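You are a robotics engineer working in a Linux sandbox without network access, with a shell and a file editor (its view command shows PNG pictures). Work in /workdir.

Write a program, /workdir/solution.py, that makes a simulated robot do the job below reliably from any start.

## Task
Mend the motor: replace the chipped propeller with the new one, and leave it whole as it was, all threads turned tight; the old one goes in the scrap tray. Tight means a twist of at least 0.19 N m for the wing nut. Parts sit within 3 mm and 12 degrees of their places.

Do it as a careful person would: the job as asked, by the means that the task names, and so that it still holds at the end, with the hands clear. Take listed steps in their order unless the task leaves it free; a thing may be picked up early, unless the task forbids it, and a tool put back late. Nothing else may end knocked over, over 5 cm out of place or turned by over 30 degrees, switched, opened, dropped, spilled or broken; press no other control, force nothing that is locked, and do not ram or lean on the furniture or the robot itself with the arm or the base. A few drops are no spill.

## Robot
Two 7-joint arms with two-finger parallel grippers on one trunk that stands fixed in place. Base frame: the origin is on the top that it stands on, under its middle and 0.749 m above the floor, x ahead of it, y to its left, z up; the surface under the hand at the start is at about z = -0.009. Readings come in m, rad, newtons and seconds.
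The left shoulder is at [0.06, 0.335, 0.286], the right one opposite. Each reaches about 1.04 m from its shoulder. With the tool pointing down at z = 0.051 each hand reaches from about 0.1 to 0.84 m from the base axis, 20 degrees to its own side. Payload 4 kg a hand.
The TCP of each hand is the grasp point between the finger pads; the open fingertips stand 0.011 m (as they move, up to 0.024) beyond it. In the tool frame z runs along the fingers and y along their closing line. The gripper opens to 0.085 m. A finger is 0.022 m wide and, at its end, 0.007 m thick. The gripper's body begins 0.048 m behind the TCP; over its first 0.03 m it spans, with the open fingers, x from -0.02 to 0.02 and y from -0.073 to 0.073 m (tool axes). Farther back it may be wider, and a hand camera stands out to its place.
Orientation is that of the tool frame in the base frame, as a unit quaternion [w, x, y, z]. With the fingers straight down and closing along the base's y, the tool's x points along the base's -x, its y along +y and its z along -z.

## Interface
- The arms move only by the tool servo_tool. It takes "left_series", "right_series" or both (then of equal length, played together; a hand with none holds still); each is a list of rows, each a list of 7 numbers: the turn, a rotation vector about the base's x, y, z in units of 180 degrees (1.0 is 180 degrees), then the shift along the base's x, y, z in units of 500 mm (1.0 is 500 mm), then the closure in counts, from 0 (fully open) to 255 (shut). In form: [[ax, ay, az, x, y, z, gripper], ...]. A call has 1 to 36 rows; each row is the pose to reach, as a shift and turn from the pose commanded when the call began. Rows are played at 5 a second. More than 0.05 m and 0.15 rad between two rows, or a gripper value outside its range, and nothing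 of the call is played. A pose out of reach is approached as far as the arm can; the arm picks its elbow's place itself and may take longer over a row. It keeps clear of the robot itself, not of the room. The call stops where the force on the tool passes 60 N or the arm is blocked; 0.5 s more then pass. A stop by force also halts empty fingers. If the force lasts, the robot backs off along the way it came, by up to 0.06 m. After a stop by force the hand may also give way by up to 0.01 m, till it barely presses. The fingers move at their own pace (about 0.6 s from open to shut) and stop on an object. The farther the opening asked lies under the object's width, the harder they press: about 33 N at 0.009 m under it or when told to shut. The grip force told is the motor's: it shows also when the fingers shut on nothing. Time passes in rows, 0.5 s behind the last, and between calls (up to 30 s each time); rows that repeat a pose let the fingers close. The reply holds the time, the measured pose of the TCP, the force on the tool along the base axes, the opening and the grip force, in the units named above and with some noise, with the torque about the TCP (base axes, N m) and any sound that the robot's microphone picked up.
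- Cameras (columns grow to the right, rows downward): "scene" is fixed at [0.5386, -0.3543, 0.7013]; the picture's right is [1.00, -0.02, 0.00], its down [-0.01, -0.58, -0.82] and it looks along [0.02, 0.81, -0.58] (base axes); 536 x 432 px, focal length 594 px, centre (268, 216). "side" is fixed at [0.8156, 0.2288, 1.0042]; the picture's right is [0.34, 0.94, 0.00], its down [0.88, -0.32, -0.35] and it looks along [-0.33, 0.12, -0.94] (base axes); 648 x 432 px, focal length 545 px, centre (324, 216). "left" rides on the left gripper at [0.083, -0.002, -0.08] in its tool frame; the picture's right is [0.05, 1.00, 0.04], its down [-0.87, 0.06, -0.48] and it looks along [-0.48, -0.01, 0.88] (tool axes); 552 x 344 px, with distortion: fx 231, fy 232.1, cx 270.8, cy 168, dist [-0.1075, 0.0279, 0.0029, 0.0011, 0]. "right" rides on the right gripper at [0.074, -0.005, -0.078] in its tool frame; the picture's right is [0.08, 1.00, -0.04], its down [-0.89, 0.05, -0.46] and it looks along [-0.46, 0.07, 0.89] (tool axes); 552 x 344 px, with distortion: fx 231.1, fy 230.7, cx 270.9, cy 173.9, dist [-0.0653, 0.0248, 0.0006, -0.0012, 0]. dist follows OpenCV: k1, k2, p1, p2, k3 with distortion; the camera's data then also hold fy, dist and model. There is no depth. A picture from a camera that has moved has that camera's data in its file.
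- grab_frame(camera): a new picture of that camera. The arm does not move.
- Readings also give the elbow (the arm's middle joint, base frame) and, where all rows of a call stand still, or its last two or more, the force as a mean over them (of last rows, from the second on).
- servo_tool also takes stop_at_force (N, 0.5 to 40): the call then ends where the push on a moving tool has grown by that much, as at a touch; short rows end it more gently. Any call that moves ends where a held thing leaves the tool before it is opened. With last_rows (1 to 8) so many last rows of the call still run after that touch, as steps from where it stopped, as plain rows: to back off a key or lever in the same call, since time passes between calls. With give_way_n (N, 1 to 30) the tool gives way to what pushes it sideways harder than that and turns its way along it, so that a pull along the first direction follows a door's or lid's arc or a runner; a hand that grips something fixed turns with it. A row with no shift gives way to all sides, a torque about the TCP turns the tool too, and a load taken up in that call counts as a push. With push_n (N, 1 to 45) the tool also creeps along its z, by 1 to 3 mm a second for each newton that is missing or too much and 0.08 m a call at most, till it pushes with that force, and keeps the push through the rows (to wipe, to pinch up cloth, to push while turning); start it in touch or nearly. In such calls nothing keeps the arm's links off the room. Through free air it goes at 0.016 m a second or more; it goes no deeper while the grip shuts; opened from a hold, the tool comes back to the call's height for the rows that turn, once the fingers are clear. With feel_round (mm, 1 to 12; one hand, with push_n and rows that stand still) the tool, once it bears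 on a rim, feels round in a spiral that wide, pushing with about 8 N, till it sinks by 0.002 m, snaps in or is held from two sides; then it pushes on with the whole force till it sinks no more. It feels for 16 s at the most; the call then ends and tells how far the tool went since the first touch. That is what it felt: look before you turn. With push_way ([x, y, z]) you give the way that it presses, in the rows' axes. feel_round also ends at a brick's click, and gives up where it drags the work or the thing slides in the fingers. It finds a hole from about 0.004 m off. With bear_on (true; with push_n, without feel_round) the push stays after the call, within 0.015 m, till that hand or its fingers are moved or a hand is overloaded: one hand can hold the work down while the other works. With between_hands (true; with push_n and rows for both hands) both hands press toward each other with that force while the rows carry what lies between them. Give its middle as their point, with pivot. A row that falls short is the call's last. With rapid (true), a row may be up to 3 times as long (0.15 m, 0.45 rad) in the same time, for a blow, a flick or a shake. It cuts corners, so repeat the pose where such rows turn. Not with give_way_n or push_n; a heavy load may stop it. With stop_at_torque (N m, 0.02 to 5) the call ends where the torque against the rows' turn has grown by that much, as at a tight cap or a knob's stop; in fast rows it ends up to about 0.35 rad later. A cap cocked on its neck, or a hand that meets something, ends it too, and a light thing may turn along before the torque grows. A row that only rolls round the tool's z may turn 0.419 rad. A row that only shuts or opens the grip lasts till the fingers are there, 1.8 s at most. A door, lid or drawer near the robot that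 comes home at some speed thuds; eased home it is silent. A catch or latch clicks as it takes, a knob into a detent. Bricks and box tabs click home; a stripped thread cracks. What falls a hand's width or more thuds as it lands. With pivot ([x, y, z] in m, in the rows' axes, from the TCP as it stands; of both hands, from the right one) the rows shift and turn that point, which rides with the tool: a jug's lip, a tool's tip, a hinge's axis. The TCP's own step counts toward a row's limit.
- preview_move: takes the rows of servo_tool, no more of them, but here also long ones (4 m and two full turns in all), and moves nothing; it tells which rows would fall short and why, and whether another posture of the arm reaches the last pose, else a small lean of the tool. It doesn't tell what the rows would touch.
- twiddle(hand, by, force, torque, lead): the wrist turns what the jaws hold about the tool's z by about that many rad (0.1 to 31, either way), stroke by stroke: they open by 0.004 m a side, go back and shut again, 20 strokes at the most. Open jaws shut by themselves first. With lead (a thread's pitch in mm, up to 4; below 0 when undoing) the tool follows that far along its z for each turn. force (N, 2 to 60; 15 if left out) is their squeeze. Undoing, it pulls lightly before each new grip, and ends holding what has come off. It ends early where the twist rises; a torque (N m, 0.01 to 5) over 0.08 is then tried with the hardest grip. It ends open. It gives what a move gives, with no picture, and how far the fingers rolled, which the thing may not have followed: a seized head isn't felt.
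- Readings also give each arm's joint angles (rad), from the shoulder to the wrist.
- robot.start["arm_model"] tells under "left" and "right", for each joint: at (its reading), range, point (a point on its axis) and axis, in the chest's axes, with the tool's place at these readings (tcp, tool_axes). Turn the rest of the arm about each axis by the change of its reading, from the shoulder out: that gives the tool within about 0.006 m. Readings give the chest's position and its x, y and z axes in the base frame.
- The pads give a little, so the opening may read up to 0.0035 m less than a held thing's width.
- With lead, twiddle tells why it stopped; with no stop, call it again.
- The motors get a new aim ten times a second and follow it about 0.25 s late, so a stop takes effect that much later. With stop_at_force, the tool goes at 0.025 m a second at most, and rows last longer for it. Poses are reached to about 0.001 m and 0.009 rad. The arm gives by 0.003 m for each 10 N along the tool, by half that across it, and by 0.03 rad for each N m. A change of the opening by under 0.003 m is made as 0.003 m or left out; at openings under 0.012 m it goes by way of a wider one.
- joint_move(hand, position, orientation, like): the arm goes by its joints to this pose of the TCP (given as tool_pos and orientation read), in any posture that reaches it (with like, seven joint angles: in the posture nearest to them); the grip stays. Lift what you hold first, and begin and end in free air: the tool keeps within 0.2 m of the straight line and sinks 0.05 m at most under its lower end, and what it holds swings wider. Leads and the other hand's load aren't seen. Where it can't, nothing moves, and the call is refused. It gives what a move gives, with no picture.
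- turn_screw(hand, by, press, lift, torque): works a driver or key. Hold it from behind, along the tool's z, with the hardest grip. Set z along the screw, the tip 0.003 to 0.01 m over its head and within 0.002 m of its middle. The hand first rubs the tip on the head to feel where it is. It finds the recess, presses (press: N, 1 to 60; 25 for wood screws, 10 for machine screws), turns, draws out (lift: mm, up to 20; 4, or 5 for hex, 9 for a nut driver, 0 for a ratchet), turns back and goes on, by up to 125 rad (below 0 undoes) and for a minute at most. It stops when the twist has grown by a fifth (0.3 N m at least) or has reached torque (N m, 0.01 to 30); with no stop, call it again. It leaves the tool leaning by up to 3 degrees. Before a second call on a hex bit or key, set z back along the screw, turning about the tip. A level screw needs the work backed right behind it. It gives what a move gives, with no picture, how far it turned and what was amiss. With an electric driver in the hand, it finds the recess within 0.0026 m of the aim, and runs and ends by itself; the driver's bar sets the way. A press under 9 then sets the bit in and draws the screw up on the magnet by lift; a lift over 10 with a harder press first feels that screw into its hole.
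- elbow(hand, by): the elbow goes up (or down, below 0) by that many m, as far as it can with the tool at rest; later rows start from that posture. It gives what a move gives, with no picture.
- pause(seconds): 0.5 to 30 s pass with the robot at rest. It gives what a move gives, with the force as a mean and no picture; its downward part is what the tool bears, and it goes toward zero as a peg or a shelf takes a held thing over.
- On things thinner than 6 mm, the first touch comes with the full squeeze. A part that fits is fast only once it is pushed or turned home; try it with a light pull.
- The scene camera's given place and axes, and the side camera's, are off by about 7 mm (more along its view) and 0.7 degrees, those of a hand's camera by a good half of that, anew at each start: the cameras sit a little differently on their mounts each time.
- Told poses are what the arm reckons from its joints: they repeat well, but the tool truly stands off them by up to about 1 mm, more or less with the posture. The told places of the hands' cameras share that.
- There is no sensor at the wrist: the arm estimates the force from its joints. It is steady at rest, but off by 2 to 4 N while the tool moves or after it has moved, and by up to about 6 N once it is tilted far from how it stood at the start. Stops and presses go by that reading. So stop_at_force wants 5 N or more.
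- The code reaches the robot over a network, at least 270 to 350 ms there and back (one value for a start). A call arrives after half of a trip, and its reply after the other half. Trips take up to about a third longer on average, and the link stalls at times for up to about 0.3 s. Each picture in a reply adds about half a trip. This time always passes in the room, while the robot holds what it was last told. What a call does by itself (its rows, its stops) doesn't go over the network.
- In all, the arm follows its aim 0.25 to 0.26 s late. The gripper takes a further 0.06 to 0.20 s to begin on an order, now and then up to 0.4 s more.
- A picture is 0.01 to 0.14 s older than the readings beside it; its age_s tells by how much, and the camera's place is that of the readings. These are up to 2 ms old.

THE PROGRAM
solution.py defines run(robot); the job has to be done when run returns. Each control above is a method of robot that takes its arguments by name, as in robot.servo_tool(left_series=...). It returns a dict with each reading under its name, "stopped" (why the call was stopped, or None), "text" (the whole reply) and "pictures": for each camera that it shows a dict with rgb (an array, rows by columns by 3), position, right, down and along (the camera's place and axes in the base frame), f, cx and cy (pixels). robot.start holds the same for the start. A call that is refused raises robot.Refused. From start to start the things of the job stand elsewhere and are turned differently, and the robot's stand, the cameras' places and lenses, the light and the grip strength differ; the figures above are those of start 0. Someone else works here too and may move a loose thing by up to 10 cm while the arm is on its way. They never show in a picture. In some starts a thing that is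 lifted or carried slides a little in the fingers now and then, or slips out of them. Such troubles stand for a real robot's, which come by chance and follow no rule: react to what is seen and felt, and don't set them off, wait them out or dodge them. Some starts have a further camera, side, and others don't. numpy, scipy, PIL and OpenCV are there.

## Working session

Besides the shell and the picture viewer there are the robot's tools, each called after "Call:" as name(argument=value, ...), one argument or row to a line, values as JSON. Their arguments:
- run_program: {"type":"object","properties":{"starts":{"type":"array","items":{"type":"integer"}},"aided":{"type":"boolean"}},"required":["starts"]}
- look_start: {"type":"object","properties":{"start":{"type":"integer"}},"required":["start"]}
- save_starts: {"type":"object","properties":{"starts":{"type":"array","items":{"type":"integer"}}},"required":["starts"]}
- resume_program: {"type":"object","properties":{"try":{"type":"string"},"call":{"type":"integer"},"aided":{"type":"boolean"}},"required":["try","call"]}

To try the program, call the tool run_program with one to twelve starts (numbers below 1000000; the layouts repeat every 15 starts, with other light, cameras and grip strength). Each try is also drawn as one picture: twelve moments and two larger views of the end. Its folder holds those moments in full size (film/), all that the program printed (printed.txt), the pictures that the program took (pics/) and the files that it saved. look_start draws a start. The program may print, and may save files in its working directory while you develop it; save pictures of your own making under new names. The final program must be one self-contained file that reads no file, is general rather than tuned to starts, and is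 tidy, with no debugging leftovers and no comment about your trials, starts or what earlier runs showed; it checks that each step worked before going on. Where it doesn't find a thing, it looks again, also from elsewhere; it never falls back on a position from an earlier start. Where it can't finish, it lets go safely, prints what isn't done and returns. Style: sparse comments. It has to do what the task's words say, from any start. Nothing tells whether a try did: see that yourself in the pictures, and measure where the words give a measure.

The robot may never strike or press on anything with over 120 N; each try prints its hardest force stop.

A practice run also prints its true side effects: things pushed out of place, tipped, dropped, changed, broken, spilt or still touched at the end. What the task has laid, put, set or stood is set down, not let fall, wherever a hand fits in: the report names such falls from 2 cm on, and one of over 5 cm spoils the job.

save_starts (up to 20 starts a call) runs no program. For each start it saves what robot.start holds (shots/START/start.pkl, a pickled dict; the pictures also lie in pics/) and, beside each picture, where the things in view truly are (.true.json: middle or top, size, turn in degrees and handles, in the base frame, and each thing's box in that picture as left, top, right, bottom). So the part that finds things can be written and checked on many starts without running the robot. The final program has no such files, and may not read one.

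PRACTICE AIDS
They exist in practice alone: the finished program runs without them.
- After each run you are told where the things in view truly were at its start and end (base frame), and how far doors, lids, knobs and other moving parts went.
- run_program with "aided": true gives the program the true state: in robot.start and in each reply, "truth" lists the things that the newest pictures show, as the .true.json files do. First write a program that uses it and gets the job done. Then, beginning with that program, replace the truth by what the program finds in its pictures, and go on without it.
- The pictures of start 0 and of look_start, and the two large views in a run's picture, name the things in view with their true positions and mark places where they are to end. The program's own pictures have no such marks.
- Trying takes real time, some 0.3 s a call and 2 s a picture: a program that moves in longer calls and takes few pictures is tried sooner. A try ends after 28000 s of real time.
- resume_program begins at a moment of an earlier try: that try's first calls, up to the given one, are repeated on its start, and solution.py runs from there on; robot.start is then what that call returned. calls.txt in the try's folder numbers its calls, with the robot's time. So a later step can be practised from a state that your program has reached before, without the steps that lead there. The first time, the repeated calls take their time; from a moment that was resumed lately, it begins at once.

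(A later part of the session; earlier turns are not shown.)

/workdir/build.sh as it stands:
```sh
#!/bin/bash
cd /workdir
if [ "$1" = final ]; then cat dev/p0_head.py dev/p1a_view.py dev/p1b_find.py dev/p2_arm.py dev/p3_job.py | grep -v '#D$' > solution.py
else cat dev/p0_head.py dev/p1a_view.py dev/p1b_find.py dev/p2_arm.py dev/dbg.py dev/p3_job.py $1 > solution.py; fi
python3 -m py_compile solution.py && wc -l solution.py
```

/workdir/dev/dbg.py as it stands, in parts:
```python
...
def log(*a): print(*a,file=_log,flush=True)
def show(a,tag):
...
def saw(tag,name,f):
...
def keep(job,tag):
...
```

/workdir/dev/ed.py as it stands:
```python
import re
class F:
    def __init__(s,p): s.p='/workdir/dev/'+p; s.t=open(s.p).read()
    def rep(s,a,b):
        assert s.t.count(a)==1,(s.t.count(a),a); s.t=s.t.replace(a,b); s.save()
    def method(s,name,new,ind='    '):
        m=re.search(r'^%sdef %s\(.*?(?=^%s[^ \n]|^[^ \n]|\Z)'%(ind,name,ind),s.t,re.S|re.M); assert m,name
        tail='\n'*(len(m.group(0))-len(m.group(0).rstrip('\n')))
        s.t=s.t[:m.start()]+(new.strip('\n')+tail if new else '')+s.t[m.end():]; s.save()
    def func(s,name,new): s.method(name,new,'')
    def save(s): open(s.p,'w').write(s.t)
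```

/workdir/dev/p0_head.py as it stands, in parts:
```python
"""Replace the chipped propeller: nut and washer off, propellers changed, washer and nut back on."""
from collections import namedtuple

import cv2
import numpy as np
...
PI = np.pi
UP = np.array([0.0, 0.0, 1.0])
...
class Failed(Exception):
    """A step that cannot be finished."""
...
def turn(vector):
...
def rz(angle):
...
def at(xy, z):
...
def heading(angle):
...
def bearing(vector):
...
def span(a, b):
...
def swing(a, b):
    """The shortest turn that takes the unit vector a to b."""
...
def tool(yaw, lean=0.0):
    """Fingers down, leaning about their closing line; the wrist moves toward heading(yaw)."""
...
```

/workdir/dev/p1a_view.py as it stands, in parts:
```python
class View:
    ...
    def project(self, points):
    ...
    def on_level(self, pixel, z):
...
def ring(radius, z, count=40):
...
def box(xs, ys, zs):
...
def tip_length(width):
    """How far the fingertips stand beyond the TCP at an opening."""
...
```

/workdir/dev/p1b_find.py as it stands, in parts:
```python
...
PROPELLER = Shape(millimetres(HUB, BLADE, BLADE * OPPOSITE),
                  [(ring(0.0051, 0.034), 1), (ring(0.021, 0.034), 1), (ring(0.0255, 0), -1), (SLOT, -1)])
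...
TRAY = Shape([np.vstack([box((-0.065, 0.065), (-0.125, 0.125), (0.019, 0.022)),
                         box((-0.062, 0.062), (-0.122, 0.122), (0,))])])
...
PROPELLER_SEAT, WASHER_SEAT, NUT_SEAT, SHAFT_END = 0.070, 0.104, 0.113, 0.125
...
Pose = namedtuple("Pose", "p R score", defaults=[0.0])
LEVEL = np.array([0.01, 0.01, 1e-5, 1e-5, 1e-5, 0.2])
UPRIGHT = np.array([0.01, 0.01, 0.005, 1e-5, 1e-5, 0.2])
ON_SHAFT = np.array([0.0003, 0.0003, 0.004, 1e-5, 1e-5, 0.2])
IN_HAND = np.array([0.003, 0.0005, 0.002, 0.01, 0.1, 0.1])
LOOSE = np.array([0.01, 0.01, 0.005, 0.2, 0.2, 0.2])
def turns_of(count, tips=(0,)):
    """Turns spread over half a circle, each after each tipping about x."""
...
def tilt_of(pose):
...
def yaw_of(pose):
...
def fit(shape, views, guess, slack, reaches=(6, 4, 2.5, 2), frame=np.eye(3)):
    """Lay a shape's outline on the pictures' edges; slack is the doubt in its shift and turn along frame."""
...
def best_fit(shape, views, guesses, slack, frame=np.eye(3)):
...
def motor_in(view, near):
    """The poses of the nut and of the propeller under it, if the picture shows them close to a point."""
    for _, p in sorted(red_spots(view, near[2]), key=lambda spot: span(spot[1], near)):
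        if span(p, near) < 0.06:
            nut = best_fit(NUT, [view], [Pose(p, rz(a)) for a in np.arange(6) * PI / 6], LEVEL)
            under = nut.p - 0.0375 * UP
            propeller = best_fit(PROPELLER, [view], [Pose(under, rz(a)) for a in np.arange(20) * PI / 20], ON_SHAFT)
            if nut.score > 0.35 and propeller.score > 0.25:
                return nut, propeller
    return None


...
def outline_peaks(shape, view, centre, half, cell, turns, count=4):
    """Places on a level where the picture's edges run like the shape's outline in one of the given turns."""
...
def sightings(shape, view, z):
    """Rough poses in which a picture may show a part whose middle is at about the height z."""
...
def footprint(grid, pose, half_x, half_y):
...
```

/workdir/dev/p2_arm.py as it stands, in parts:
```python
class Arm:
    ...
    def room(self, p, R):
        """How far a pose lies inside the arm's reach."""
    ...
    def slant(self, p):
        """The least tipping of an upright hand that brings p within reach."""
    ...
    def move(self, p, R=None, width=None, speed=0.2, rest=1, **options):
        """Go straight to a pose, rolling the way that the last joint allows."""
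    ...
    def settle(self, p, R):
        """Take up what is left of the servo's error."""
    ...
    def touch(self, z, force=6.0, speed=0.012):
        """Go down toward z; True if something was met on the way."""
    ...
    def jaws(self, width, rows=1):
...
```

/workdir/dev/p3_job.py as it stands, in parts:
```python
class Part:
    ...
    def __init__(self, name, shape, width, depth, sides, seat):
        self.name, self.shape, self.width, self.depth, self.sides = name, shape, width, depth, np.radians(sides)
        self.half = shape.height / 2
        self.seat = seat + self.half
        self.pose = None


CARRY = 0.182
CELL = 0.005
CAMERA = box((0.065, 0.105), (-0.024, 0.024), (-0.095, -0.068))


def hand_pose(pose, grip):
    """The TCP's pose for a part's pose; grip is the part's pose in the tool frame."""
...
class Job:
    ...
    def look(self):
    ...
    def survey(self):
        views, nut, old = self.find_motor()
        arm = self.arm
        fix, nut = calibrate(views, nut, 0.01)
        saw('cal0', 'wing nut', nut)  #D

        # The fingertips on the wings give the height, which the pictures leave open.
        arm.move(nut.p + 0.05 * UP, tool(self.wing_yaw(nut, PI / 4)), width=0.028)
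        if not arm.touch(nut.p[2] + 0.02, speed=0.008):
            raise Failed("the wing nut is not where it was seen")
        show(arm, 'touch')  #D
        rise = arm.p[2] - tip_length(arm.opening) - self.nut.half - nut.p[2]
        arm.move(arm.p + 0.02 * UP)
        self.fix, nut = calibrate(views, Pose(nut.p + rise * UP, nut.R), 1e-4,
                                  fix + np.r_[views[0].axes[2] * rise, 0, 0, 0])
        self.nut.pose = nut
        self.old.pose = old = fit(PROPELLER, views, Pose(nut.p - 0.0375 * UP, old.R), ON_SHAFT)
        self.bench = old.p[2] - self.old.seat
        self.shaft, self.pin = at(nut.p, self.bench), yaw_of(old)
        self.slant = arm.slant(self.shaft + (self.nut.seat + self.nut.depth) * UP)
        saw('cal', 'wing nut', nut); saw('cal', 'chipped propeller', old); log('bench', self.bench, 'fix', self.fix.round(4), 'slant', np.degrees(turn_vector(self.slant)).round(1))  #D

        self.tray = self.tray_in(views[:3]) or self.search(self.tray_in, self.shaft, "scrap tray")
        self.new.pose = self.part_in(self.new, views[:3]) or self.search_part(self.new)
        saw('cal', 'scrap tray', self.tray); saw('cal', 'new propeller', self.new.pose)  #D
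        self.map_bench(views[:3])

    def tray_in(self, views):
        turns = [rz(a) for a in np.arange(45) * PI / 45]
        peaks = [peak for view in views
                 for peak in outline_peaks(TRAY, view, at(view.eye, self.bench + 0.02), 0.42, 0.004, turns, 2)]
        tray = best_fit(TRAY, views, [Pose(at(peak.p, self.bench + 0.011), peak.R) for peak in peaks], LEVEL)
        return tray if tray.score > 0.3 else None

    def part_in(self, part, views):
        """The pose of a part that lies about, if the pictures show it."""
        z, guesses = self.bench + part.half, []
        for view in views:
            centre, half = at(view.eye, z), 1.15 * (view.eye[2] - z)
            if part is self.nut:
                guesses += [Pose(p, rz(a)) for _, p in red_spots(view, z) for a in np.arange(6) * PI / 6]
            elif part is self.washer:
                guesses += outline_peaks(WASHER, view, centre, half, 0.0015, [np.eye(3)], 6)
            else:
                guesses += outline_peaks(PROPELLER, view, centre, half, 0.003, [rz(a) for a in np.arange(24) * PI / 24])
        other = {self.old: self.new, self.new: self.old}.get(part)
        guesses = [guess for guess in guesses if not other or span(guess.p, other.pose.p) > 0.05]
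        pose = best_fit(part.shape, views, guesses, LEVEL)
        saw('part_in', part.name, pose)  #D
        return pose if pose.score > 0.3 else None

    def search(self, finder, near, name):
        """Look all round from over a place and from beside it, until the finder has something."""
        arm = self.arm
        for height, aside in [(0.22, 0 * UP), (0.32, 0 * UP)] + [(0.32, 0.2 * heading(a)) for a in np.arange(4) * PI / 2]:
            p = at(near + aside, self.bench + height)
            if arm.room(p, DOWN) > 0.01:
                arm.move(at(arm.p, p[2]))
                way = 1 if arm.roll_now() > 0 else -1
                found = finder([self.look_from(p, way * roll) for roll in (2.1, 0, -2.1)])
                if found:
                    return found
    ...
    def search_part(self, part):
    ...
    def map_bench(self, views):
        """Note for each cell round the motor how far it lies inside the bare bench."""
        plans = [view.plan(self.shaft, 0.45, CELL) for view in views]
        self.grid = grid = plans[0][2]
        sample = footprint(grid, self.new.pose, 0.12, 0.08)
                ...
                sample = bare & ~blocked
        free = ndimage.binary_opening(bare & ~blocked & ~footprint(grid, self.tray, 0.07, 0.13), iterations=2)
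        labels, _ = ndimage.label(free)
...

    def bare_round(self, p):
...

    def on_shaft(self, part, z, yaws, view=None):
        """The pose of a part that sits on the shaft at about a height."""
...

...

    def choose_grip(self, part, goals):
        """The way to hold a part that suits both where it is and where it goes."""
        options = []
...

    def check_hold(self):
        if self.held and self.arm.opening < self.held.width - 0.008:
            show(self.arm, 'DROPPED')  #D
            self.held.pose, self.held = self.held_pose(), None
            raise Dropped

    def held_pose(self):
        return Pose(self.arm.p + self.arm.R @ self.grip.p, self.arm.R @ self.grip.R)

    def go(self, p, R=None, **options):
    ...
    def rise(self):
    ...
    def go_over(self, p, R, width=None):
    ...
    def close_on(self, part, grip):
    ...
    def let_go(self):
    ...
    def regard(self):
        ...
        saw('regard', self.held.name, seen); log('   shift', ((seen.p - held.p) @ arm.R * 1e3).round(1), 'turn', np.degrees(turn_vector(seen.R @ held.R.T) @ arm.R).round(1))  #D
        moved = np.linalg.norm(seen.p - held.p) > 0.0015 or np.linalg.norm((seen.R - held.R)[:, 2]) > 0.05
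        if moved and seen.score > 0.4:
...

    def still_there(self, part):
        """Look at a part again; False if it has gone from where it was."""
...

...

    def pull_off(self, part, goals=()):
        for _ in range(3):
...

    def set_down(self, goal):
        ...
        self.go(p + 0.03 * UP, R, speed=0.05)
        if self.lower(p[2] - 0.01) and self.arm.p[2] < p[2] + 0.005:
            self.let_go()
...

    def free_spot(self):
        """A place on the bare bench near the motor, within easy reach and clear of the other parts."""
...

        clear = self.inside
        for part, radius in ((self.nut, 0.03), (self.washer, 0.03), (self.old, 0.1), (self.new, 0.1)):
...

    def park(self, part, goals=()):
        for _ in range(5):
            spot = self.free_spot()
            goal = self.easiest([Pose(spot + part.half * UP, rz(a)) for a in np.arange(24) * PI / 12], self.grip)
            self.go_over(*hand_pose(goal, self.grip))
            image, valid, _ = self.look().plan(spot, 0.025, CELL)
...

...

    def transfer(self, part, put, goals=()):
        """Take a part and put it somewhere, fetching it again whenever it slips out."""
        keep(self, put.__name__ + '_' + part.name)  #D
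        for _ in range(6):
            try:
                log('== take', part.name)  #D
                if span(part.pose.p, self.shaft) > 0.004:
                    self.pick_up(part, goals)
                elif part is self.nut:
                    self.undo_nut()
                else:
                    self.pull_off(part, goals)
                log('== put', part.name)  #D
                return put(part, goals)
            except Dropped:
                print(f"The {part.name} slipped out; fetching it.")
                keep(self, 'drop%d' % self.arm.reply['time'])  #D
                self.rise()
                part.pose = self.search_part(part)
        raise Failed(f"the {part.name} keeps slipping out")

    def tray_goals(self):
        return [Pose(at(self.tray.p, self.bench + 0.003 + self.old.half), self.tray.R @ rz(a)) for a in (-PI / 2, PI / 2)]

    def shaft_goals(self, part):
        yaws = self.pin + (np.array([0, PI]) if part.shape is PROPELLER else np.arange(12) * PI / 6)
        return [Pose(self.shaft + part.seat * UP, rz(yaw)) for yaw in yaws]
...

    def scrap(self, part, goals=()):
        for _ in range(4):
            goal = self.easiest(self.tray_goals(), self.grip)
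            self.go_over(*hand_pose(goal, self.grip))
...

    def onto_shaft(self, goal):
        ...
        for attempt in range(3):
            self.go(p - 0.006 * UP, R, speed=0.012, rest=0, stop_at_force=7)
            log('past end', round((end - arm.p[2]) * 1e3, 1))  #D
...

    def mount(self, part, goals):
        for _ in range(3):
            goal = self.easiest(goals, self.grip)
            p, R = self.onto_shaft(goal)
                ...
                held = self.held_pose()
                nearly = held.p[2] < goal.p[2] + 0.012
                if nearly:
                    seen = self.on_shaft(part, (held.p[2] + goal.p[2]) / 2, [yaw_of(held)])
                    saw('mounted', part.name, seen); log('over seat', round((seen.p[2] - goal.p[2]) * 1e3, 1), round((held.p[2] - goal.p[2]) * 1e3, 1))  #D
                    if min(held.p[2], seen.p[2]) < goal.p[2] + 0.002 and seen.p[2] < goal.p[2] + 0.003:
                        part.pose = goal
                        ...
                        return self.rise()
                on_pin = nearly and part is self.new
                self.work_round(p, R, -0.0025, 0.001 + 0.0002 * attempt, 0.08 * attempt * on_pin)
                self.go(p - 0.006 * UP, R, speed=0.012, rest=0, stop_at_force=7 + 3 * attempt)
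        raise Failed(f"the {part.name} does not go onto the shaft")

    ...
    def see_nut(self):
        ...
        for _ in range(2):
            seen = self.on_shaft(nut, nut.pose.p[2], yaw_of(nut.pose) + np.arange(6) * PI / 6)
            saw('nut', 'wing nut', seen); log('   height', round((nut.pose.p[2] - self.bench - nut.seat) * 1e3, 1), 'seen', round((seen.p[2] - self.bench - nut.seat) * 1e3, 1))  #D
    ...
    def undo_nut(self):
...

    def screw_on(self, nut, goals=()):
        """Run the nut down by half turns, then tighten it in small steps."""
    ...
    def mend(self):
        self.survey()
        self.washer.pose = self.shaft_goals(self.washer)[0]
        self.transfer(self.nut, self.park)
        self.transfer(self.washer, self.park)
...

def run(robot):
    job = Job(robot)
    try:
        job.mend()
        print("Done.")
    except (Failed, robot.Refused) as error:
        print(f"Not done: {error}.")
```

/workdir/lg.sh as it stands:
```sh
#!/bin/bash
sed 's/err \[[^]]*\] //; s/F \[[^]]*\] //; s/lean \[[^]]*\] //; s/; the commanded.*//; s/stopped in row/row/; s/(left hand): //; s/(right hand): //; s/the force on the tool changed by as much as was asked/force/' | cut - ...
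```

View /workdir/start0/pics/000_scene.png

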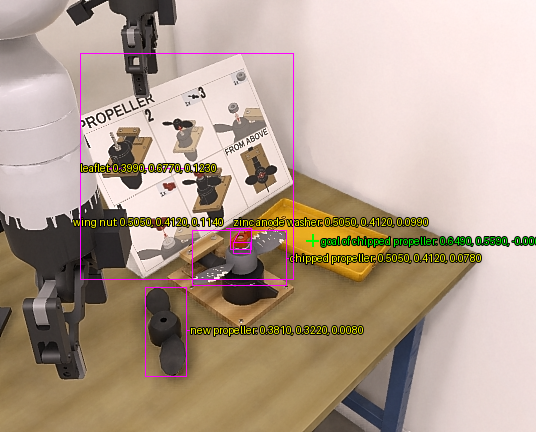

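```bash
cd /workdir; grep -h -B2 "DROPPED" runs/01[1-7]_*/log.txt | cut -c1-330 | head -50; grep -n "def overlay" -A22 dev/data.py; grep -n "def sheet" -A12 dev/data.py
```

```text
== put new propeller
   go t=263.4 p [0.2876 0.1593 0.1638] err [0. 0. 0.] yaw 151.6 roll 0.15 lean [0.3 0.1] F [ 0.5  2.1 -1. ] Mz -0.11 open 0.0076 stopped in row 8 (left hand): the held thing left the tool; the commanded pose is now the measured one ['heard: thud']
   DROPPED t=263.4 p [0.2876 0.1593 0.1638] err [0. 0. 0.] yaw 151.6 roll 0.15 lean [0.3 0.1] F [ 0.5  2.1 -1. ] Mz -0.11 open 0.0076 stopped in row 8 (left hand): the held thing left the tool; the commanded pose is now the measured one ['heard: thud']
--
   closed t=209.6 p [0.4302 0.416  0.0931] err [ 0.3 -0.4  0.2] yaw -129.3 roll 0.65 lean [ 0.1 -0.3] F [-0.2  1.4 -0.1] Mz 0.0 open 0.052  
   go t=212.8 p [0.4302 0.4158 0.1563] err [0. 0. 0.] yaw -129.3 roll 0.66 lean [ 0.2 -0.1] F [-1.3 -0.1 -4.2] Mz -0.15 open 0.0201 stopped in row 13 (left hand): the held thing left the tool; the commanded pose is now the measured one 
   DROPPED t=212.8 p [0.4302 0.4158 0.1563] err [0. 0. 0.] yaw -129.3 roll 0.66 lean [ 0.2 -0.1] F [-1.3 -0.1 -4.2] Mz -0.15 open 0.0201 stopped in row 13 (left hand): the held thing left the tool; the commanded pose is now the measured one 
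--
== put new propeller
   go t=281.0 p [0.4783 0.1551 0.1754] err [0. 0. 0.] yaw 152.5 roll -0.08 lean [ 0.1 -0.3] F [-0.1 -1.3 -0.2] Mz 0.03 open 0.0168 stopped in row 9 (left hand): the held thing left the tool; the commanded pose is now the measured one ['heard: thud']
   DROPPED t=281.0 p [0.4783 0.1551 0.1754] err [0. 0. 0.] yaw 152.5 roll -0.08 lean [ 0.1 -0.3] F [-0.1 -1.3 -0.2] Mz 0.03 open 0.0168 stopped in row 9 (left hand): the held thing left the tool; the commanded pose is now the measured one ['heard: thud']
--
   go t=285.6 p [0.4916 0.1888 0.1777] err [-0.6  0.5  0.1] yaw 178.5 roll 0.29 lean [-0.   0.1] F [-0.4  0.3  0.1] Mz 0.04 open 0.052  
   go t=287.2 p [0.4812 0.2717 0.1777] err [0. 0. 0.] yaw -173.5 roll 0.25 lean [0.2 0.1] F [ 1.1 -0.4  1.5] Mz 0.08 open 0.0 stopped in row 5 (left hand): the held thing left the tool; the commanded pose is now the measured one ['heard: thud']
   DROPPED t=287.2 p [0.4812 0.2717 0.1777] err [0. 0. 0.] yaw -173.5 roll 0.25 lean [0.2 0.1] F [ 1.1 -0.4  1.5] Mz 0.08 open 0.0 stopped in row 5 (left hand): the held thing left the tool; the commanded pose is now the measured one ['heard: thud']
--
   closed t=368.8 p [0.2871 0.2215 0.0193] err [-0.3  0.2 -0.3] yaw 147.6 roll -0.12 lean [0. 0.] F [ 0.3  1.9 -0.2] Mz 0.0 open 0.0521  
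   go t=370.6 p [0.2873 0.2217 0.1125] err [0. 0. 0.] yaw 147.6 roll -0.12 lean [-0.   0.1] F [-0.3  0.6  1.3] Mz -0.14 open 0.0412 stopped in row 6 (left hand): the held thing left the tool; the commanded pose is now the measured one 
   DROPPED t=370.6 p [0.2873 0.2217 0.1125] err [0. 0. 0.] yaw 147.6 roll -0.12 lean [-0.   0.1] F [-0.3  0.6  1.3] Mz -0.14 open 0.0412 stopped in row 6 (left hand): the held thing left the tool; the commanded pose is now the measured one 
--
   closed t=417.5 p [ 0.1583 -0.1223  0.0277] err [-0.2 -0.4 -0.7] yaw -153.6 roll -0.67 lean [ 0.1 -6.1] F [0.  0.2 0.1] Mz 0.1 open 0.052  
   go t=419.2 p [ 0.159  -0.1222  0.1092] err [0. 0. 0.] yaw -153.7 roll -0.67 lean [-0.1 -6.1] F [-1.1  0.2  0.5] Mz 0.04 open 0.0 stopped in row 5 (right hand): the held thing left the tool; the commanded pose is now the measured one 
   DROPPED t=419.2 p [ 0.159  -0.1222  0.1092] err [0. 0. 0.] yaw -153.7 roll -0.67 lean [-0.1 -6.1] F [-1.1  0.2  0.5] Mz 0.04 open 0.0 stopped in row 5 (right hand): the held thing left the tool; the commanded pose is now the measured one 
14:def overlay(v,shape,p,R,half=45,k=4):
15-    c=v.project(p+R@shape.points.mean(0)); o=np.round(c).astype(int)-half
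16-    im=cv2.warpAffine(v.rgb*(0.6+0.4*v.clear()[...,None]),np.array([[k,0,-o[0]*k],[0,k,-o[1]*k]],float),(int(2*half*k),int(2*half*k)),flags=cv2.INTER_CUBIC)
17-    P=shape.outline(v,p,R)[0]
18-    for q in v.project(p+P@R.T): cv2.circle(im,tuple(np.round((q-o)*k).astype(int)),1 if k>2 else 0,(0,255,0),-1)
19-    return im
7:def sheet(ims,cols,path):
8-    h=max(i.shape[0] for i in ims);w=max(i.shape[1] for i in ims)
9-    M=np.zeros((h*((len(ims)+cols-1)//cols),w*cols,3),np.uint8)
10-    for k,i in enumerate(ims):
11-        if i.ndim==2: i=np.dstack([i]*3)
12-        M[k//cols*h:k//cols*h+i.shape[0],k%cols*w:k%cols*w+i.shape[1]]=np.clip(i,0,255)
13-    cv2.imwrite(path,M[:,:,::-1])
14-def overlay(v,shape,p,R,half=45,k=4):
15-    c=v.project(p+R@shape.points.mean(0)); o=np.round(c).astype(int)-half
16-    im=cv2.warpAffine(v.rgb*(0.6+0.4*v.clear()[...,None]),np.array([[k,0,-o[0]*k],[0,k,-o[1]*k]],float),(int(2*half*k),int(2*half*k)),flags=cv2.INTER_CUBIC)
17-    P=shape.outline(v,p,R)[0]
18-    for q in v.project(p+P@R.T): cv2.circle(im,tuple(np.round((q-o)*k).astype(int)),1 if k>2 else 0,(0,255,0),-1)
19-    return im
```

```bash
cd /workdir/dev; cp p3_job.py p3_job.bak1; cat > /tmp/e1.py <<'EOF'
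from ed import F
f=F('p1b_find.py')
f.rep("UPRIGHT = np.array([0.01, 0.01, 0.005, 1e-5, 1e-5, 0.2])\n","")
f.rep("[Pose(p, rz(a)) for a in np.arange(6) * PI / 6], LEVEL)","[Pose(p, R) for R in turns_of(6)], LEVEL)")
f.rep("[Pose(under, rz(a)) for a in np.arange(20) * PI / 20], ON_SHAFT)","[Pose(under, R) for R in turns_of(20)], ON_SHAFT)")
f=F('p3_job.py')
f.rep("""        self.half = shape.height / 2
""","""        self.half, self.radius = shape.height / 2, np.hypot(*shape.points.T[:2]).max()
""")
f.rep("""        self.pose = None


CARRY""",'''        self.pose = None

    def stand(self, R):
        """How high its middle is over what it rests on."""
        return -np.min(self.shape.points @ R[2])


CARRY''')
f.rep("""CAMERA = box((0.065, 0.105), (-0.024, 0.024), (-0.095, -0.068))
""","""# Knuckles, wrist and camera in the tool frame; the motor's outline with its blades along x.
HAND = np.array([box((-0.02, 0.02), (-0.073, 0.073), (-0.08, -0.045)),
                 box((-0.042, 0.042), (-0.047, 0.047), (-0.33, -0.08)),
                 box((0.055, 0.105), (-0.024, 0.024), (-0.095, -0.068))])
MOTOR = np.vstack([ring(0.04, 0.04, 8), ring(0.04, 0.07, 8), [SHAFT_END * UP],
                   box((-0.095, -0.06, -0.02, 0.02, 0.06, 0.095), (-0.02, 0.02), (0.095,))])
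""")
f.method('tray_in','''
    def tray_in(self, views):
        peaks = [peak for view in views
                 for peak in outline_peaks(TRAY, view, at(view.eye, self.bench + 0.02), 0.42, 0.004, turns_of(45), 2)]
        tray = best_fit(TRAY, views, [Pose(at(peak.p, self.bench + 0.011), peak.R) for peak in peaks], LEVEL)
        return tray if tray.score > 0.3 else None
''')
f.method('part_in','''
    def part_in(self, part, views):
        """The pose of a part, lying about in any way or back on the shaft, if the pictures show it."""
        z = self.bench + part.half + 0.003
        other = {self.old: self.new, self.new: self.old}.get(part)
        guesses = [Pose(view.on_level(view.project(guess.p), z + up), guess.R)
                   for view in views for guess in sightings(part.shape, view, z) for up in (0, 0.014)]
        guesses = [guess for guess in guesses if not other or span(guess.p, other.pose.p) > 0.04]
        poses = [self.at_rest(part, best_fit(part.shape, views, guesses, LOOSE))]
        if part.pose and span(part.pose.p, self.shaft) < 0.02:
            poses.append(self.on_shaft(part, views, turns_of(20), part.seat + np.array([0, 0.008])))
        for pose in poses: saw('part_in', part.name, pose)  #D
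        pose = max(poses, key=lambda pose: pose.score)
        return pose if pose.score > (0.55 if part is self.washer else 0.36) else None

    def at_rest(self, part, pose):
        """Take a pose that is all but flat as flat, and one that is all but on the bench as on it."""
        p, R, score = pose
        face = np.copysign(1, R[2, 2])
        if part is self.washer:
            R, face = rz(bearing(face * R[:, 2]) + PI / 2) @ turn([np.arccos(min(abs(R[2, 2]), 1)), 0, 0]), 1
        if part.radius * np.hypot(*R[:2, 2]) < 0.0035:
            R = swing(R[:, 2], face * UP) @ R
            if p[2] < self.bench + part.half + 0.005:
                p = at(p, self.bench + part.half)
        return Pose(p, R, score)
''')
f.method('on_shaft','''
    def on_shaft(self, part, views, turns, heights):
        """The pose of a part that sits on the shaft at about one of some heights."""
        return best_fit(part.shape, views, [Pose(self.shaft + z * UP, R) for z in heights for R in turns], ON_SHAFT)
''')
f.rep("self.on_shaft(part, (held.p[2] + goal.p[2]) / 2, [yaw_of(held)])","self.on_shaft(part, [self.look()], [rz(yaw_of(held))], [(held.p[2] + goal.p[2]) / 2 - self.bench])")
f.rep("self.on_shaft(nut, nut.pose.p[2], yaw_of(nut.pose) + np.arange(6) * PI / 6)","self.on_shaft(nut, [self.look()], rz(yaw_of(nut.pose)) @ turns_of(6), [nut.pose.p[2] - self.bench])")
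f.method('strain','''
    def strain(self, pose, grip):
        """How awkward it is to hold a part in a pose: for the joints, and for keeping off the things about."""
        p, R = hand_pose(pose, grip)
        roll = abs(self.arm.roll(p, bearing(R[:, 1]) - PI / 2))
        corners = p + HAND @ R.T
        heights = corners[..., 2].min(1) - self.bench
        motor = (self.motor - p) @ R
        gap = np.maximum(HAND[:, :1] - motor, motor - HAND[:, -1:]).max(2).min()
        overhang = sum(max(0, -self.bare_round(middle)) for middle in corners.mean(1)[heights < 0.15])
        return (200 * max(0, 0.008 - self.arm.room(p, R)) + 0.05 * roll + 10 * max(0, roll - 2.5)
                + np.hypot(*R[:2, 2]) + 100 * max(0, 0.015 - min(gap, heights.min())) + 3 * overhang)
''')
f.rep("""        self.shaft, self.pin = at(nut.p, self.bench), yaw_of(old)
""","""        self.shaft, self.pin = at(nut.p, self.bench), yaw_of(old)
        self.motor = self.shaft + MOTOR @ rz(self.pin).T
""")
EOF
python3 /tmp/e1.py 2>&1 || (cp /tmp/e1.py ./_e.py && python3 _e.py; rm _e.py); cd ..; cat runs/016_start1/log.txt | grep -v "^   go\|^   turned\|^   closed\|^nut\|height" | ./lg.sh | head -70
```

```text
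Traceback (most recent call last):
  File "/tmp/e1.py", line 1, in <module>
    from ed import F
ModuleNotFoundError: No module named 'ed'
cal0 wing nut #7 [0.444  0.3073 0.1162] yaw 131.7 tilt 0.0 score 0.82 ERR [ 0.   0.3 -0.8] yaw -0.3 tilt 0
   touch t=42.5 p [0.4446 0.3079 0.1509] yaw -138.3 roll 0.79 Mz -0.09 open 0.0281 row 13 force
cal wing nut #7 [0.444  0.3073 0.1171] yaw 131.7 tilt 0.0 score 0.82 ERR [0.  0.3 0.1] yaw -0.3 tilt 0
cal chipped propeller #7 [0.444  0.3074 0.0793] yaw 43.7 tilt 0.0 score 0.56 ERR [-0.   0.4  0.3] yaw -0.3 tilt 0
bench -0.007731460508481322 fix [ 0.0035 -0.0024 -0.005   0.0015 -0.0054 -0.0041] slant [0. 0. 0.]
part_in new propeller #7 [0.2888 0.1595 0.0093] yaw 1.3 tilt 0.0 score 0.56 ERR [0.8 1.5 0.3] yaw 0.3 tilt 0
cal scrap tray #7 [0.5995 0.4298 0.0033] yaw 26.3 tilt 0.0 score 0.63 ERR [-1.5 -0.2  0.3] yaw 0.3 tilt 0
cal new propeller #7 [0.2888 0.1595 0.0093] yaw 1.3 tilt 0.0 score 0.56 ERR [0.8 1.5 0.3] yaw 0.3 tilt 0
STATE undo_nut_wing nut t=44.2
== take wing nut
== put wing nut
spot [ 0.484  0.152 -0.008] clear 0.07615773105863909 bare 1.0 1.0
regard wing nut #19 [0.4832 0.1533 0.0376] yaw 59.8 tilt 0.2 score 0.94 ERR [-0.8  0.3 -0.4] yaw -0.2 tilt 0
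   shift [-0.3  0.  -0.1] turn [0.1 0.2 0.2]
STATE pull_off_washer t=188.1
== take washer
== put washer
spot [ 0.584  0.227 -0.008] clear 0.0608276253029822 bare 1.0 1.0
regard washer #21 [0.5835 0.2277 0.03  ] yaw 42.8 tilt 4.1 score 0.69 ERR [-1.5  0.7 -1. ] yaw -2.2 tilt 0
   shift [-0.4 -0.1  1.6] turn [-0.2 -4.1  2.2]
STATE pull_off_chipped propeller t=214.9
== take chipped propeller
== put chipped propeller
tray scrap tray #22 [0.6002 0.4316 0.0033] yaw 26.4 tilt 0.0 score 0.42 ERR [-0.8  1.6  0.3] yaw 0.4 tilt 0
regard chipped propeller #23 [0.5988 0.4304 0.0463] yaw -63.6 tilt 0.5 score 0.71 ERR [-0.2  0.4 -0.7] yaw -0.6 tilt 0
   shift [ 0.1 -0.   0.5] turn [0.6 0.1 0.1]
STATE pick_up_new propeller t=245.3
== take new propeller
again new propeller #24 [0.288  0.1589 0.0093] yaw 1.3 tilt 0.0 score 0.75 ERR [-0.   0.9  0.3] yaw 0.3 tilt 0
again new propeller #25 [0.2881 0.1588 0.0093] yaw 1.3 tilt 0.0 score 0.73 ERR [0.1 0.8 0.3] yaw 0.3 tilt 0
again new propeller #26 [0.2878 0.1587 0.0093] yaw 1.4 tilt 0.0 score 0.60 ERR [-0.2  0.7  0.3] yaw 0.4 tilt 0
== put new propeller
   DROPPED t=263.4 p [0.2876 0.1593 0.1638] yaw 151.6 roll 0.15 Mz -0.11 open 0.0076 row 8 the held thing left the tool
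STATE drop263 t=263.4
part_in new propeller #29 [0.2951 0.1558 0.0093] yaw -1.4 tilt 0.0 score 0.77 ERR [0.1 0.8 0.3] yaw -0.4 tilt 0
== take new propeller
again new propeller #30 [0.2947 0.1559 0.0093] yaw -1.4 tilt 0.0 score 0.75 ERR [-0.3  0.9  0.3] yaw -0.4 tilt 0
again new propeller #31 [0.2949 0.1557 0.0093] yaw -1.4 tilt 0.0 score 0.72 ERR [-0.1  0.7  0.3] yaw -0.4 tilt 0
again new propeller #32 [0.295  0.1557 0.0093] yaw -1.3 tilt 0.0 score 0.60 ERR [-0.   0.7  0.3] yaw -0.3 tilt 0
== put new propeller
regard new propeller #33 [0.4436 0.3073 0.1627] yaw 43.4 tilt 0.6 score 0.68 ERR [-1.4  0.3 -0.3] yaw -0.6 tilt 0
   shift [-1.  -0.3  0.5] turn [0.6 0.3 0. ]
past end 55.3
mounted new propeller #34 [0.444  0.3068 0.0787] yaw 44.0 tilt 0.0 score 0.53 ERR [-0.  -0.2 -0.3] yaw -0.0 tilt 0
over seat -0.6 -0.3
STATE pick_up_washer t=322.4
== take washer
again washer #35 [ 0.5856  0.2267 -0.0032] yaw 38.7 tilt 0.0 score 0.76 ERR [0.6 0.7 0.8] yaw -17.3 tilt 0
again washer #36 [ 0.5856  0.2264 -0.0032] yaw 38.4 tilt 0.0 score 0.70 ERR [0.6 0.4 0.8] yaw -17.6 tilt 0
again washer #37 [ 0.5852  0.2265 -0.0032] yaw 32.2 tilt 0.0 score 0.62 ERR [0.2 0.5 0.8] yaw -23.8 tilt 0
== put washer
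regard washer #38 [0.4445 0.3073 0.1519] yaw 45.6 tilt 3.7 score 0.73 ERR [-0.5  0.3 -0.1] yaw -21.4 tilt 0
   shift [0.2 0.3 0.9] turn [ 0.2 -3.7 -1.8]
past end 15.7
mounted washer #39 [0.4441 0.3074 0.1067] yaw 45.3 tilt 0.0 score 0.64 ERR [0.1 0.4 0.7] yaw -19.7 tilt 0
over seat 6.0 5.4
   WORKED t=355.6 p [0.4425 0.3083 0.1254] yaw 161.9 roll -0.26 Mz -0.09 open 0.0277  
mounted washer #40 [0.4444 0.3074 0.1025] yaw 44.4 tilt 0.0 score 0.60 ERR [ 0.4 -0.6  2.5] yaw -20.6 tilt 0
over seat 1.7 -0.8
STATE pick_up_wing nut t=361.1
== take wing nut
again wing nut #41 [0.4841 0.1529 0.0028] yaw 59.6 tilt 0.0 score 0.87 ERR [ 0.1 -0.1  0.8] yaw -0.4 tilt 0
again wing nut #42 [0.484  0.1529 0.0028] yaw 59.8 tilt 0.0 score 0.86 ERR [ 0.  -0.1  0.8] yaw -0.2 tilt 0
again wing nut #43 [0.4841 0.1527 0.0028] yaw 59.8 tilt 0.0 score 0.82 ERR [ 0.1 -0.3  0.8] yaw -0.2 tilt 0
== put wing nut
regard wing nut #44 [0.4441 0.3074 0.1561] yaw -136.6 tilt 0.7 score 0.92 ERR [ 0.1 -0.6 -0.9] yaw 0.4 tilt 0
   shift [-0.3 -0.   1. ] turn [-0.3  0.6  0.4]
past end 2.6
start wing nut #45 [0.4438 0.3071 0.1246] yaw 86.4 tilt 0.2 score 0.00 ERR [-0.2  0.1  0.6] yaw 0.4 tilt 0
start wing nut #46 [0.4442 0.3075 0.124 ] yaw -50.8 tilt 0.1 score 0.00 ERR [0.2 0.5 1. ] yaw 0.2 tilt 0
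```

```bash
cd /workdir/dev; cat > _e.py <<'EOF'
from ed import F
f=F('p2_arm.py'); f.method('touch','')
f=F('p0_head.py'); f.rep("from collections import namedtuple\n","from collections import namedtuple\nfrom contextlib import suppress\n")
f=F('p3_job.py')
f.rep("if not arm.touch(nut.p[2] + 0.02, speed=0.008):","if not arm.move(nut.p + 0.02 * UP, speed=0.008, rest=0, stop_at_force=6):")
f.method('easiest','''
    def easiest(self, goals, grip):
        """The cost of the goal that is easiest to reach and most upright, and that goal."""
        return min(((self.strain(goal, grip) + 1.3 * tilt_of(goal), goal) for goal in goals),
                   key=lambda option: option[0], default=(0, None))
''')
f.method('choose_grip','''
    def choose_grip(self, part, goals, blocked=()):
        """The way to hold a part that suits both where it is and where it goes."""
        options = []
        for side in part.sides:
            for lean in np.radians(np.arange(-180, 180, 3)):
                R = part.pose.R @ tool(side, lean)
                if R[2, 2] > -0.45 or part.shape is PROPELLER and abs(np.sin(lean)) > 0.46:
                    continue
                spare = part.stand(part.pose.R) - 0.0015 - np.abs(R[2, :2]) @ [0.011, part.width / 2 + 0.007]
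                depth = max(part.depth, tip_length(part.width) + spare / R[2, 2])
                grip = Pose(depth * UP, tool(side, lean).T)
                cost = self.strain(part.pose, grip) + self.easiest(goals, grip)[0] + 30 * depth
                cost += 0.1 * abs(np.sin(side)) * (part.shape is PROPELLER)
                cost += 2 * sum(abs(R[:, 1] @ line) > 0.95 for line in blocked)
                options.append((cost, grip))
        grip = min(options, key=lambda option: option[0], default=(0, None))[1]
        if not grip or self.arm.room(*hand_pose(part.pose, grip)) < 0:
            raise Failed(f"the {part.name} lies out of reach")
        return grip
''')
f.method('check_hold','''
    def check_hold(self):
        arm = self.arm
        if self.held and (arm.opening < self.held.width - 0.008 or "left the tool" in (arm.reply["stopped"] or "")):
            show(self.arm, 'DROPPED')  #D
            self.held.pose, self.held = self.held_pose(), None
            raise Dropped
''')
f.method('lower','''
    def lower(self, p, R, force=7):
        """Go slowly down toward a pose; True if something was met on the way."""
        return bool(self.go(p, R, speed=0.012, rest=0, stop_at_force=force))
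''')
f.rep("> 0.0015 or np.linalg.norm((seen.R - held.R)[:, 2]) > 0.05","> 0.002 or self.held.radius * np.linalg.norm((seen.R - held.R)[:, 2]) > 0.0015")
f.method('still_there','''
    def is_mounted(self, part):
        return span(part.pose.p, self.shaft) < 0.004

    def still_there(self, part):
        """Look at a part again; False if it is not where it should be."""
        flat = abs(part.pose.R[2, 2]) > 0.9999 and part.pose.p[2] < self.bench + part.half + 0.005
        slack = ON_SHAFT if self.is_mounted(part) else LEVEL if flat else LOOSE
        pose = self.at_rest(part, fit(part.shape, [self.look()], part.pose, slack))
        saw('again', part.name, pose)  #D
        if pose.score > 0.35:
            part.pose = pose
        return pose.score > 0.35
''')
f.method('pick_up','''
    def pick_up(self, part, goals):
        """Take a part from where it lies, following it if it is moved meanwhile."""
        blocked = []
        for attempt in range(6):
            if attempt:
                self.find(part)
            tumbled = part.shape is not PROPELLER and tilt_of(part.pose) > 0.6
            grip = self.choose_grip(part, self.bench_goals(part) if tumbled else goals, blocked)
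            self.go_over(*hand_pose(part.pose, grip), width=part.width + 0.024)
            for height, options in ((0.055, {"speed": 0.12}), (0, {"speed": 0.025, "stop_at_force": 8})):
                if not self.still_there(part):
                    break
                p, R = hand_pose(part.pose, grip)
                if self.go(p + height * (UP - R[2, 1] * R[:, 1]), R, **options):
                    blocked.append(R[:, 1])
                    break
            else:
                if self.still_there(part):
                    self.arm.settle(*hand_pose(part.pose, grip))
                    if self.close_on(part, grip):
                        return
        raise Failed(f"the {part.name} could not be picked up")

    def fetch(self, part, goals):
        """Take a part that lies about; one that has tumbled is first set the right way up."""
        for _ in range(4):
            self.pick_up(part, goals)
            if part is self.old or PI - tilt_of(self.grip) < (0.07 if part is self.nut else 0.5):
                return
            self.park(part)
            if not self.still_there(part):
                self.find(part)
        raise Failed(f"the {part.name} lies the wrong way up")
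''')
f.method('search_part','''
    def find(self, part):
        self.rise()
        self.arm.jaws(0.085)
        near = part.pose.p if part.pose else self.shaft
        part.pose = self.search(lambda views: self.part_in(part, views), near, part.name)
''')
f.rep("""        self.new.pose = self.part_in(self.new, views[:3]) or self.search_part(self.new)
""","""        self.new.pose = self.part_in(self.new, views[:3])
        if not self.new.pose:
            self.find(self.new)
""")
f.rep("if self.lower(p[2] - 0.01) and","if self.lower(p - 0.01 * UP, R) and")
f.rep("self.go(p - 0.006 * UP, R, speed=0.012, rest=0, stop_at_force=7)","self.lower(p - 0.006 * UP, R)")
f.rep("self.go(p - 0.006 * UP, R, speed=0.012, rest=0, stop_at_force=7 + 3 * attempt)","self.lower(p - 0.006 * UP, R, 7 + 3 * attempt)")
f.method('free_spot','''
    def bench_goals(self, part):
        """Poses for a part on the bare bench near the motor, within easy reach and clear of the other things."""
        def distance(p):
            return np.linalg.norm((self.grid - p)[..., :2], axis=2)

        clear = np.minimum(self.inside, CELL * ndimage.distance_transform_edt(~footprint(self.grid, self.tray, 0.07, 0.13)))
        for other in {self.nut, self.washer, self.old, self.new} - {part}:
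            clear = np.minimum(clear, distance(other.pose.p) - max(other.radius, 0.03))
        away, out = distance(self.shaft), distance(self.arm.shoulder)
        cost = np.where((away > 0.13) & (out > 0.28) & (out < 0.66) & (clear > max(part.radius, 0.025)),
                        away - 5 * np.minimum(clear, part.radius + 0.04), np.inf)
        if np.isinf(cost.min()):
            raise Failed("there is no free place on the bench")
        spot = self.grid[np.unravel_index(np.argmin(cost), cost.shape)]
        turns = [rz(back) @ R for back in (0, PI) for R in turns_of(6, np.arange(4) * PI / 2)]
        return [Pose(spot + part.stand(R) * UP, R) for R in turns]
''')
f.rep(" & ~blocked & ~footprint(grid, self.tray, 0.07, 0.13), iterations=2)"," & ~blocked, iterations=2)")
f.rep("""            spot = self.free_spot()
            goal = self.easiest([Pose(spot + part.half * UP, rz(a)) for a in np.arange(24) * PI / 12], self.grip)
""","""            _, goal = self.easiest(self.bench_goals(part), self.grip)
            spot = at(goal.p, self.bench)
""")
f.method('transfer','''
    def transfer(self, part, put, goals=()):
        """Take a part and put it somewhere; look for it and begin again if it does not end there."""
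        keep(self, put.__name__ + '_' + part.name)  #D
        for _ in range(6):
            with suppress(Dropped):
                log('== take', part.name)  #D
                if not self.is_mounted(part):
                    self.fetch(part, goals)
                elif part is self.nut:
                    self.undo_nut()
                else:
                    self.pull_off(part, goals)
                log('== put', part.name)  #D
                put(part)
                if self.still_there(part):
                    return
            print(f"The {part.name} is not where it should be; looking for it.")
            keep(self, 'drop%d' % self.arm.reply['time'])  #D
            self.find(part)
        raise Failed(f"the {part.name} keeps getting away")
''')
f.rep("def park(self, part, goals=()):","def park(self, part):")
f.rep("def scrap(self, part, goals=()):","def scrap(self, part):")
f.rep("def pull_off(self, part, goals=()):","def pull_off(self, part, goals):")
f.rep("def screw_on(self, nut, goals=()):","def screw_on(self, nut):")
f.rep("def mount(self, part, goals):","def mount(self, part):")
f.rep("goal = self.easiest(goals, self.grip)","_, goal = self.easiest(self.shaft_goals(part), self.grip)")
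f.rep("goal = self.easiest(self.tray_goals(), self.grip)","_, goal = self.easiest(self.tray_goals(), self.grip)")
f.method('tray_goals','''
    def tray_goals(self):
        p = at(self.tray.p, self.bench + 0.003 + self.old.half)
        return [Pose(p, self.tray.R @ rz(yaw) @ face) for yaw in (-PI / 2, PI / 2) for face in turns_of(1, [0, PI])]
''')
f.method('in_tray','')
f.method('mend','''
    def check_tray(self):
        self.go(at(self.old.pose.p, self.bench + 0.25))
        if not self.still_there(self.old):
            self.find(self.old)
            self.tray = self.search(self.tray_in, self.tray.p, "scrap tray")
        if not footprint(self.old.pose.p, self.tray, 0.035, 0.04):
            self.transfer(self.old, self.scrap, self.tray_goals())

    def withdraw(self):
        """Leave the work with an empty hand; what it holds is set down, or left on the shaft if it sticks there."""
        arm = self.arm
        with suppress(Failed, Dropped, self.robot.Refused):
            if self.held and not self.go(at(arm.p, self.bench + CARRY), speed=0.025, stop_at_force=10):
                self.park(self.held)
        with suppress(self.robot.Refused):
            if self.held:
                arm.move(at(arm.p, self.bench), speed=0.02, stop_at_force=7)
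                self.let_go()
            arm.move(at(arm.p, max(arm.p[2], 0.3)), speed=0.05)

    def steps(self):
        nut, washer, old, new = self.nut, self.washer, self.old, self.new
        return [("find the motor", self.survey),
                ("take off the wing nut", lambda: self.transfer(nut, self.park)),
                ("take off the washer", lambda: self.transfer(washer, self.park)),
                ("scrap the chipped propeller", lambda: self.transfer(old, self.scrap, self.tray_goals())),
                ("fit the new propeller", lambda: self.transfer(new, self.mount, self.shaft_goals(new))),
                ("fit the washer", lambda: self.transfer(washer, self.mount, self.shaft_goals(washer))),
                ("screw the wing nut tight", lambda: self.transfer(nut, self.screw_on)),
                ("check the scrap tray", self.check_tray)]
''')
f.rep("""        self.slant = arm.slant(""","""        self.washer.pose = self.shaft_goals(self.washer)[0]
        self.slant = arm.slant(""")
f.func('run','''
def run(robot):
    job = Job(robot)
    steps = job.steps()
    try:
        while steps:
            steps[0][1]()
            steps.pop(0)
        print("The propeller is replaced and the wing nut is tight.")
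    except (Failed, robot.Refused) as error:
        print(f"Stopped: {error}. Not done: {', '.join(name for name, _ in steps)}.")
    job.withdraw()
''')
EOF
python3 _e.py; cd ..; ./build.sh; awk 'length>120 && !/#D$/' dev/p*.py
```

```text
1242 solution.py
        for height, aside in [(0.22, 0 * UP), (0.32, 0 * UP)] + [(0.32, 0.2 * heading(a)) for a in np.arange(4) * PI / 2]:
        moved = np.linalg.norm(seen.p - held.p) > 0.002 or self.held.radius * np.linalg.norm((seen.R - held.R)[:, 2]) > 0.0015
        clear = np.minimum(self.inside, CELL * ndimage.distance_transform_edt(~footprint(self.grid, self.tray, 0.07, 0.13)))
                    seen = self.on_shaft(part, [self.look()], [rz(yaw_of(held))], [(held.p[2] + goal.p[2]) / 2 - self.bench])
```

```bash
cd /workdir/dev; cat > _e.py <<'EOF'
from ed import F
f=F('p3_job.py')
f.rep(" & ~blocked, iterations=2)"," & ~blocked & ~footprint(grid, self.tray, 0.07, 0.13), iterations=2)")
f.rep("clear = np.minimum(self.inside, CELL * ndimage.distance_transform_edt(~footprint(self.grid, self.tray, 0.07, 0.13)))","clear = self.inside")
f.rep("""        moved = np.linalg.norm(seen.p - held.p) > 0.002 or self.held.radius * np.linalg.norm((seen.R - held.R)[:, 2]) > 0.0015
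        if moved and seen.score > 0.4:
""","""        tipped = np.linalg.norm((seen.R - held.R)[:, 2]) > max(0.06, 0.0015 / self.held.radius)
        if seen.score > 0.4 and (tipped or np.linalg.norm(seen.p - held.p) > 0.002):
""")
f.rep("""        for height, aside in [(0.22, 0 * UP), (0.32, 0 * UP)] + [(0.32, 0.2 * heading(a)) for a in np.arange(4) * PI / 2]:
            p = at(near + aside, self.bench + height)
""","""        for p in at(near, self.bench) + np.vstack([0.22 * UP, 0.32 * UP, ring(0.2, 0.32, 4)]):
""")
f.rep("""                    seen = self.on_shaft(part, [self.look()], [rz(yaw_of(held))], [(held.p[2] + goal.p[2]) / 2 - self.bench])
""","""                    seen = self.on_shaft(part, [self.look()], [rz(yaw_of(held))], [part.seat + felt / 2])
""")
f.rep("""                nearly = held.p[2] < goal.p[2] + 0.012
                if nearly:
""","""                felt = held.p[2] - goal.p[2]
                if felt < 0.012:
""")
f.rep("if min(held.p[2], seen.p[2]) < goal.p[2] + 0.002 and seen.p[2] < goal.p[2] + 0.003:","if seen.p[2] - goal.p[2] < (0.003 if felt < 0.002 else 0.002):")
f.rep("on_pin = nearly and part is self.new","on_pin = felt < 0.012 and part is self.new")
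EOF
python3 _e.py; cd ..; ./build.sh
```

```text
1241 solution.py
```

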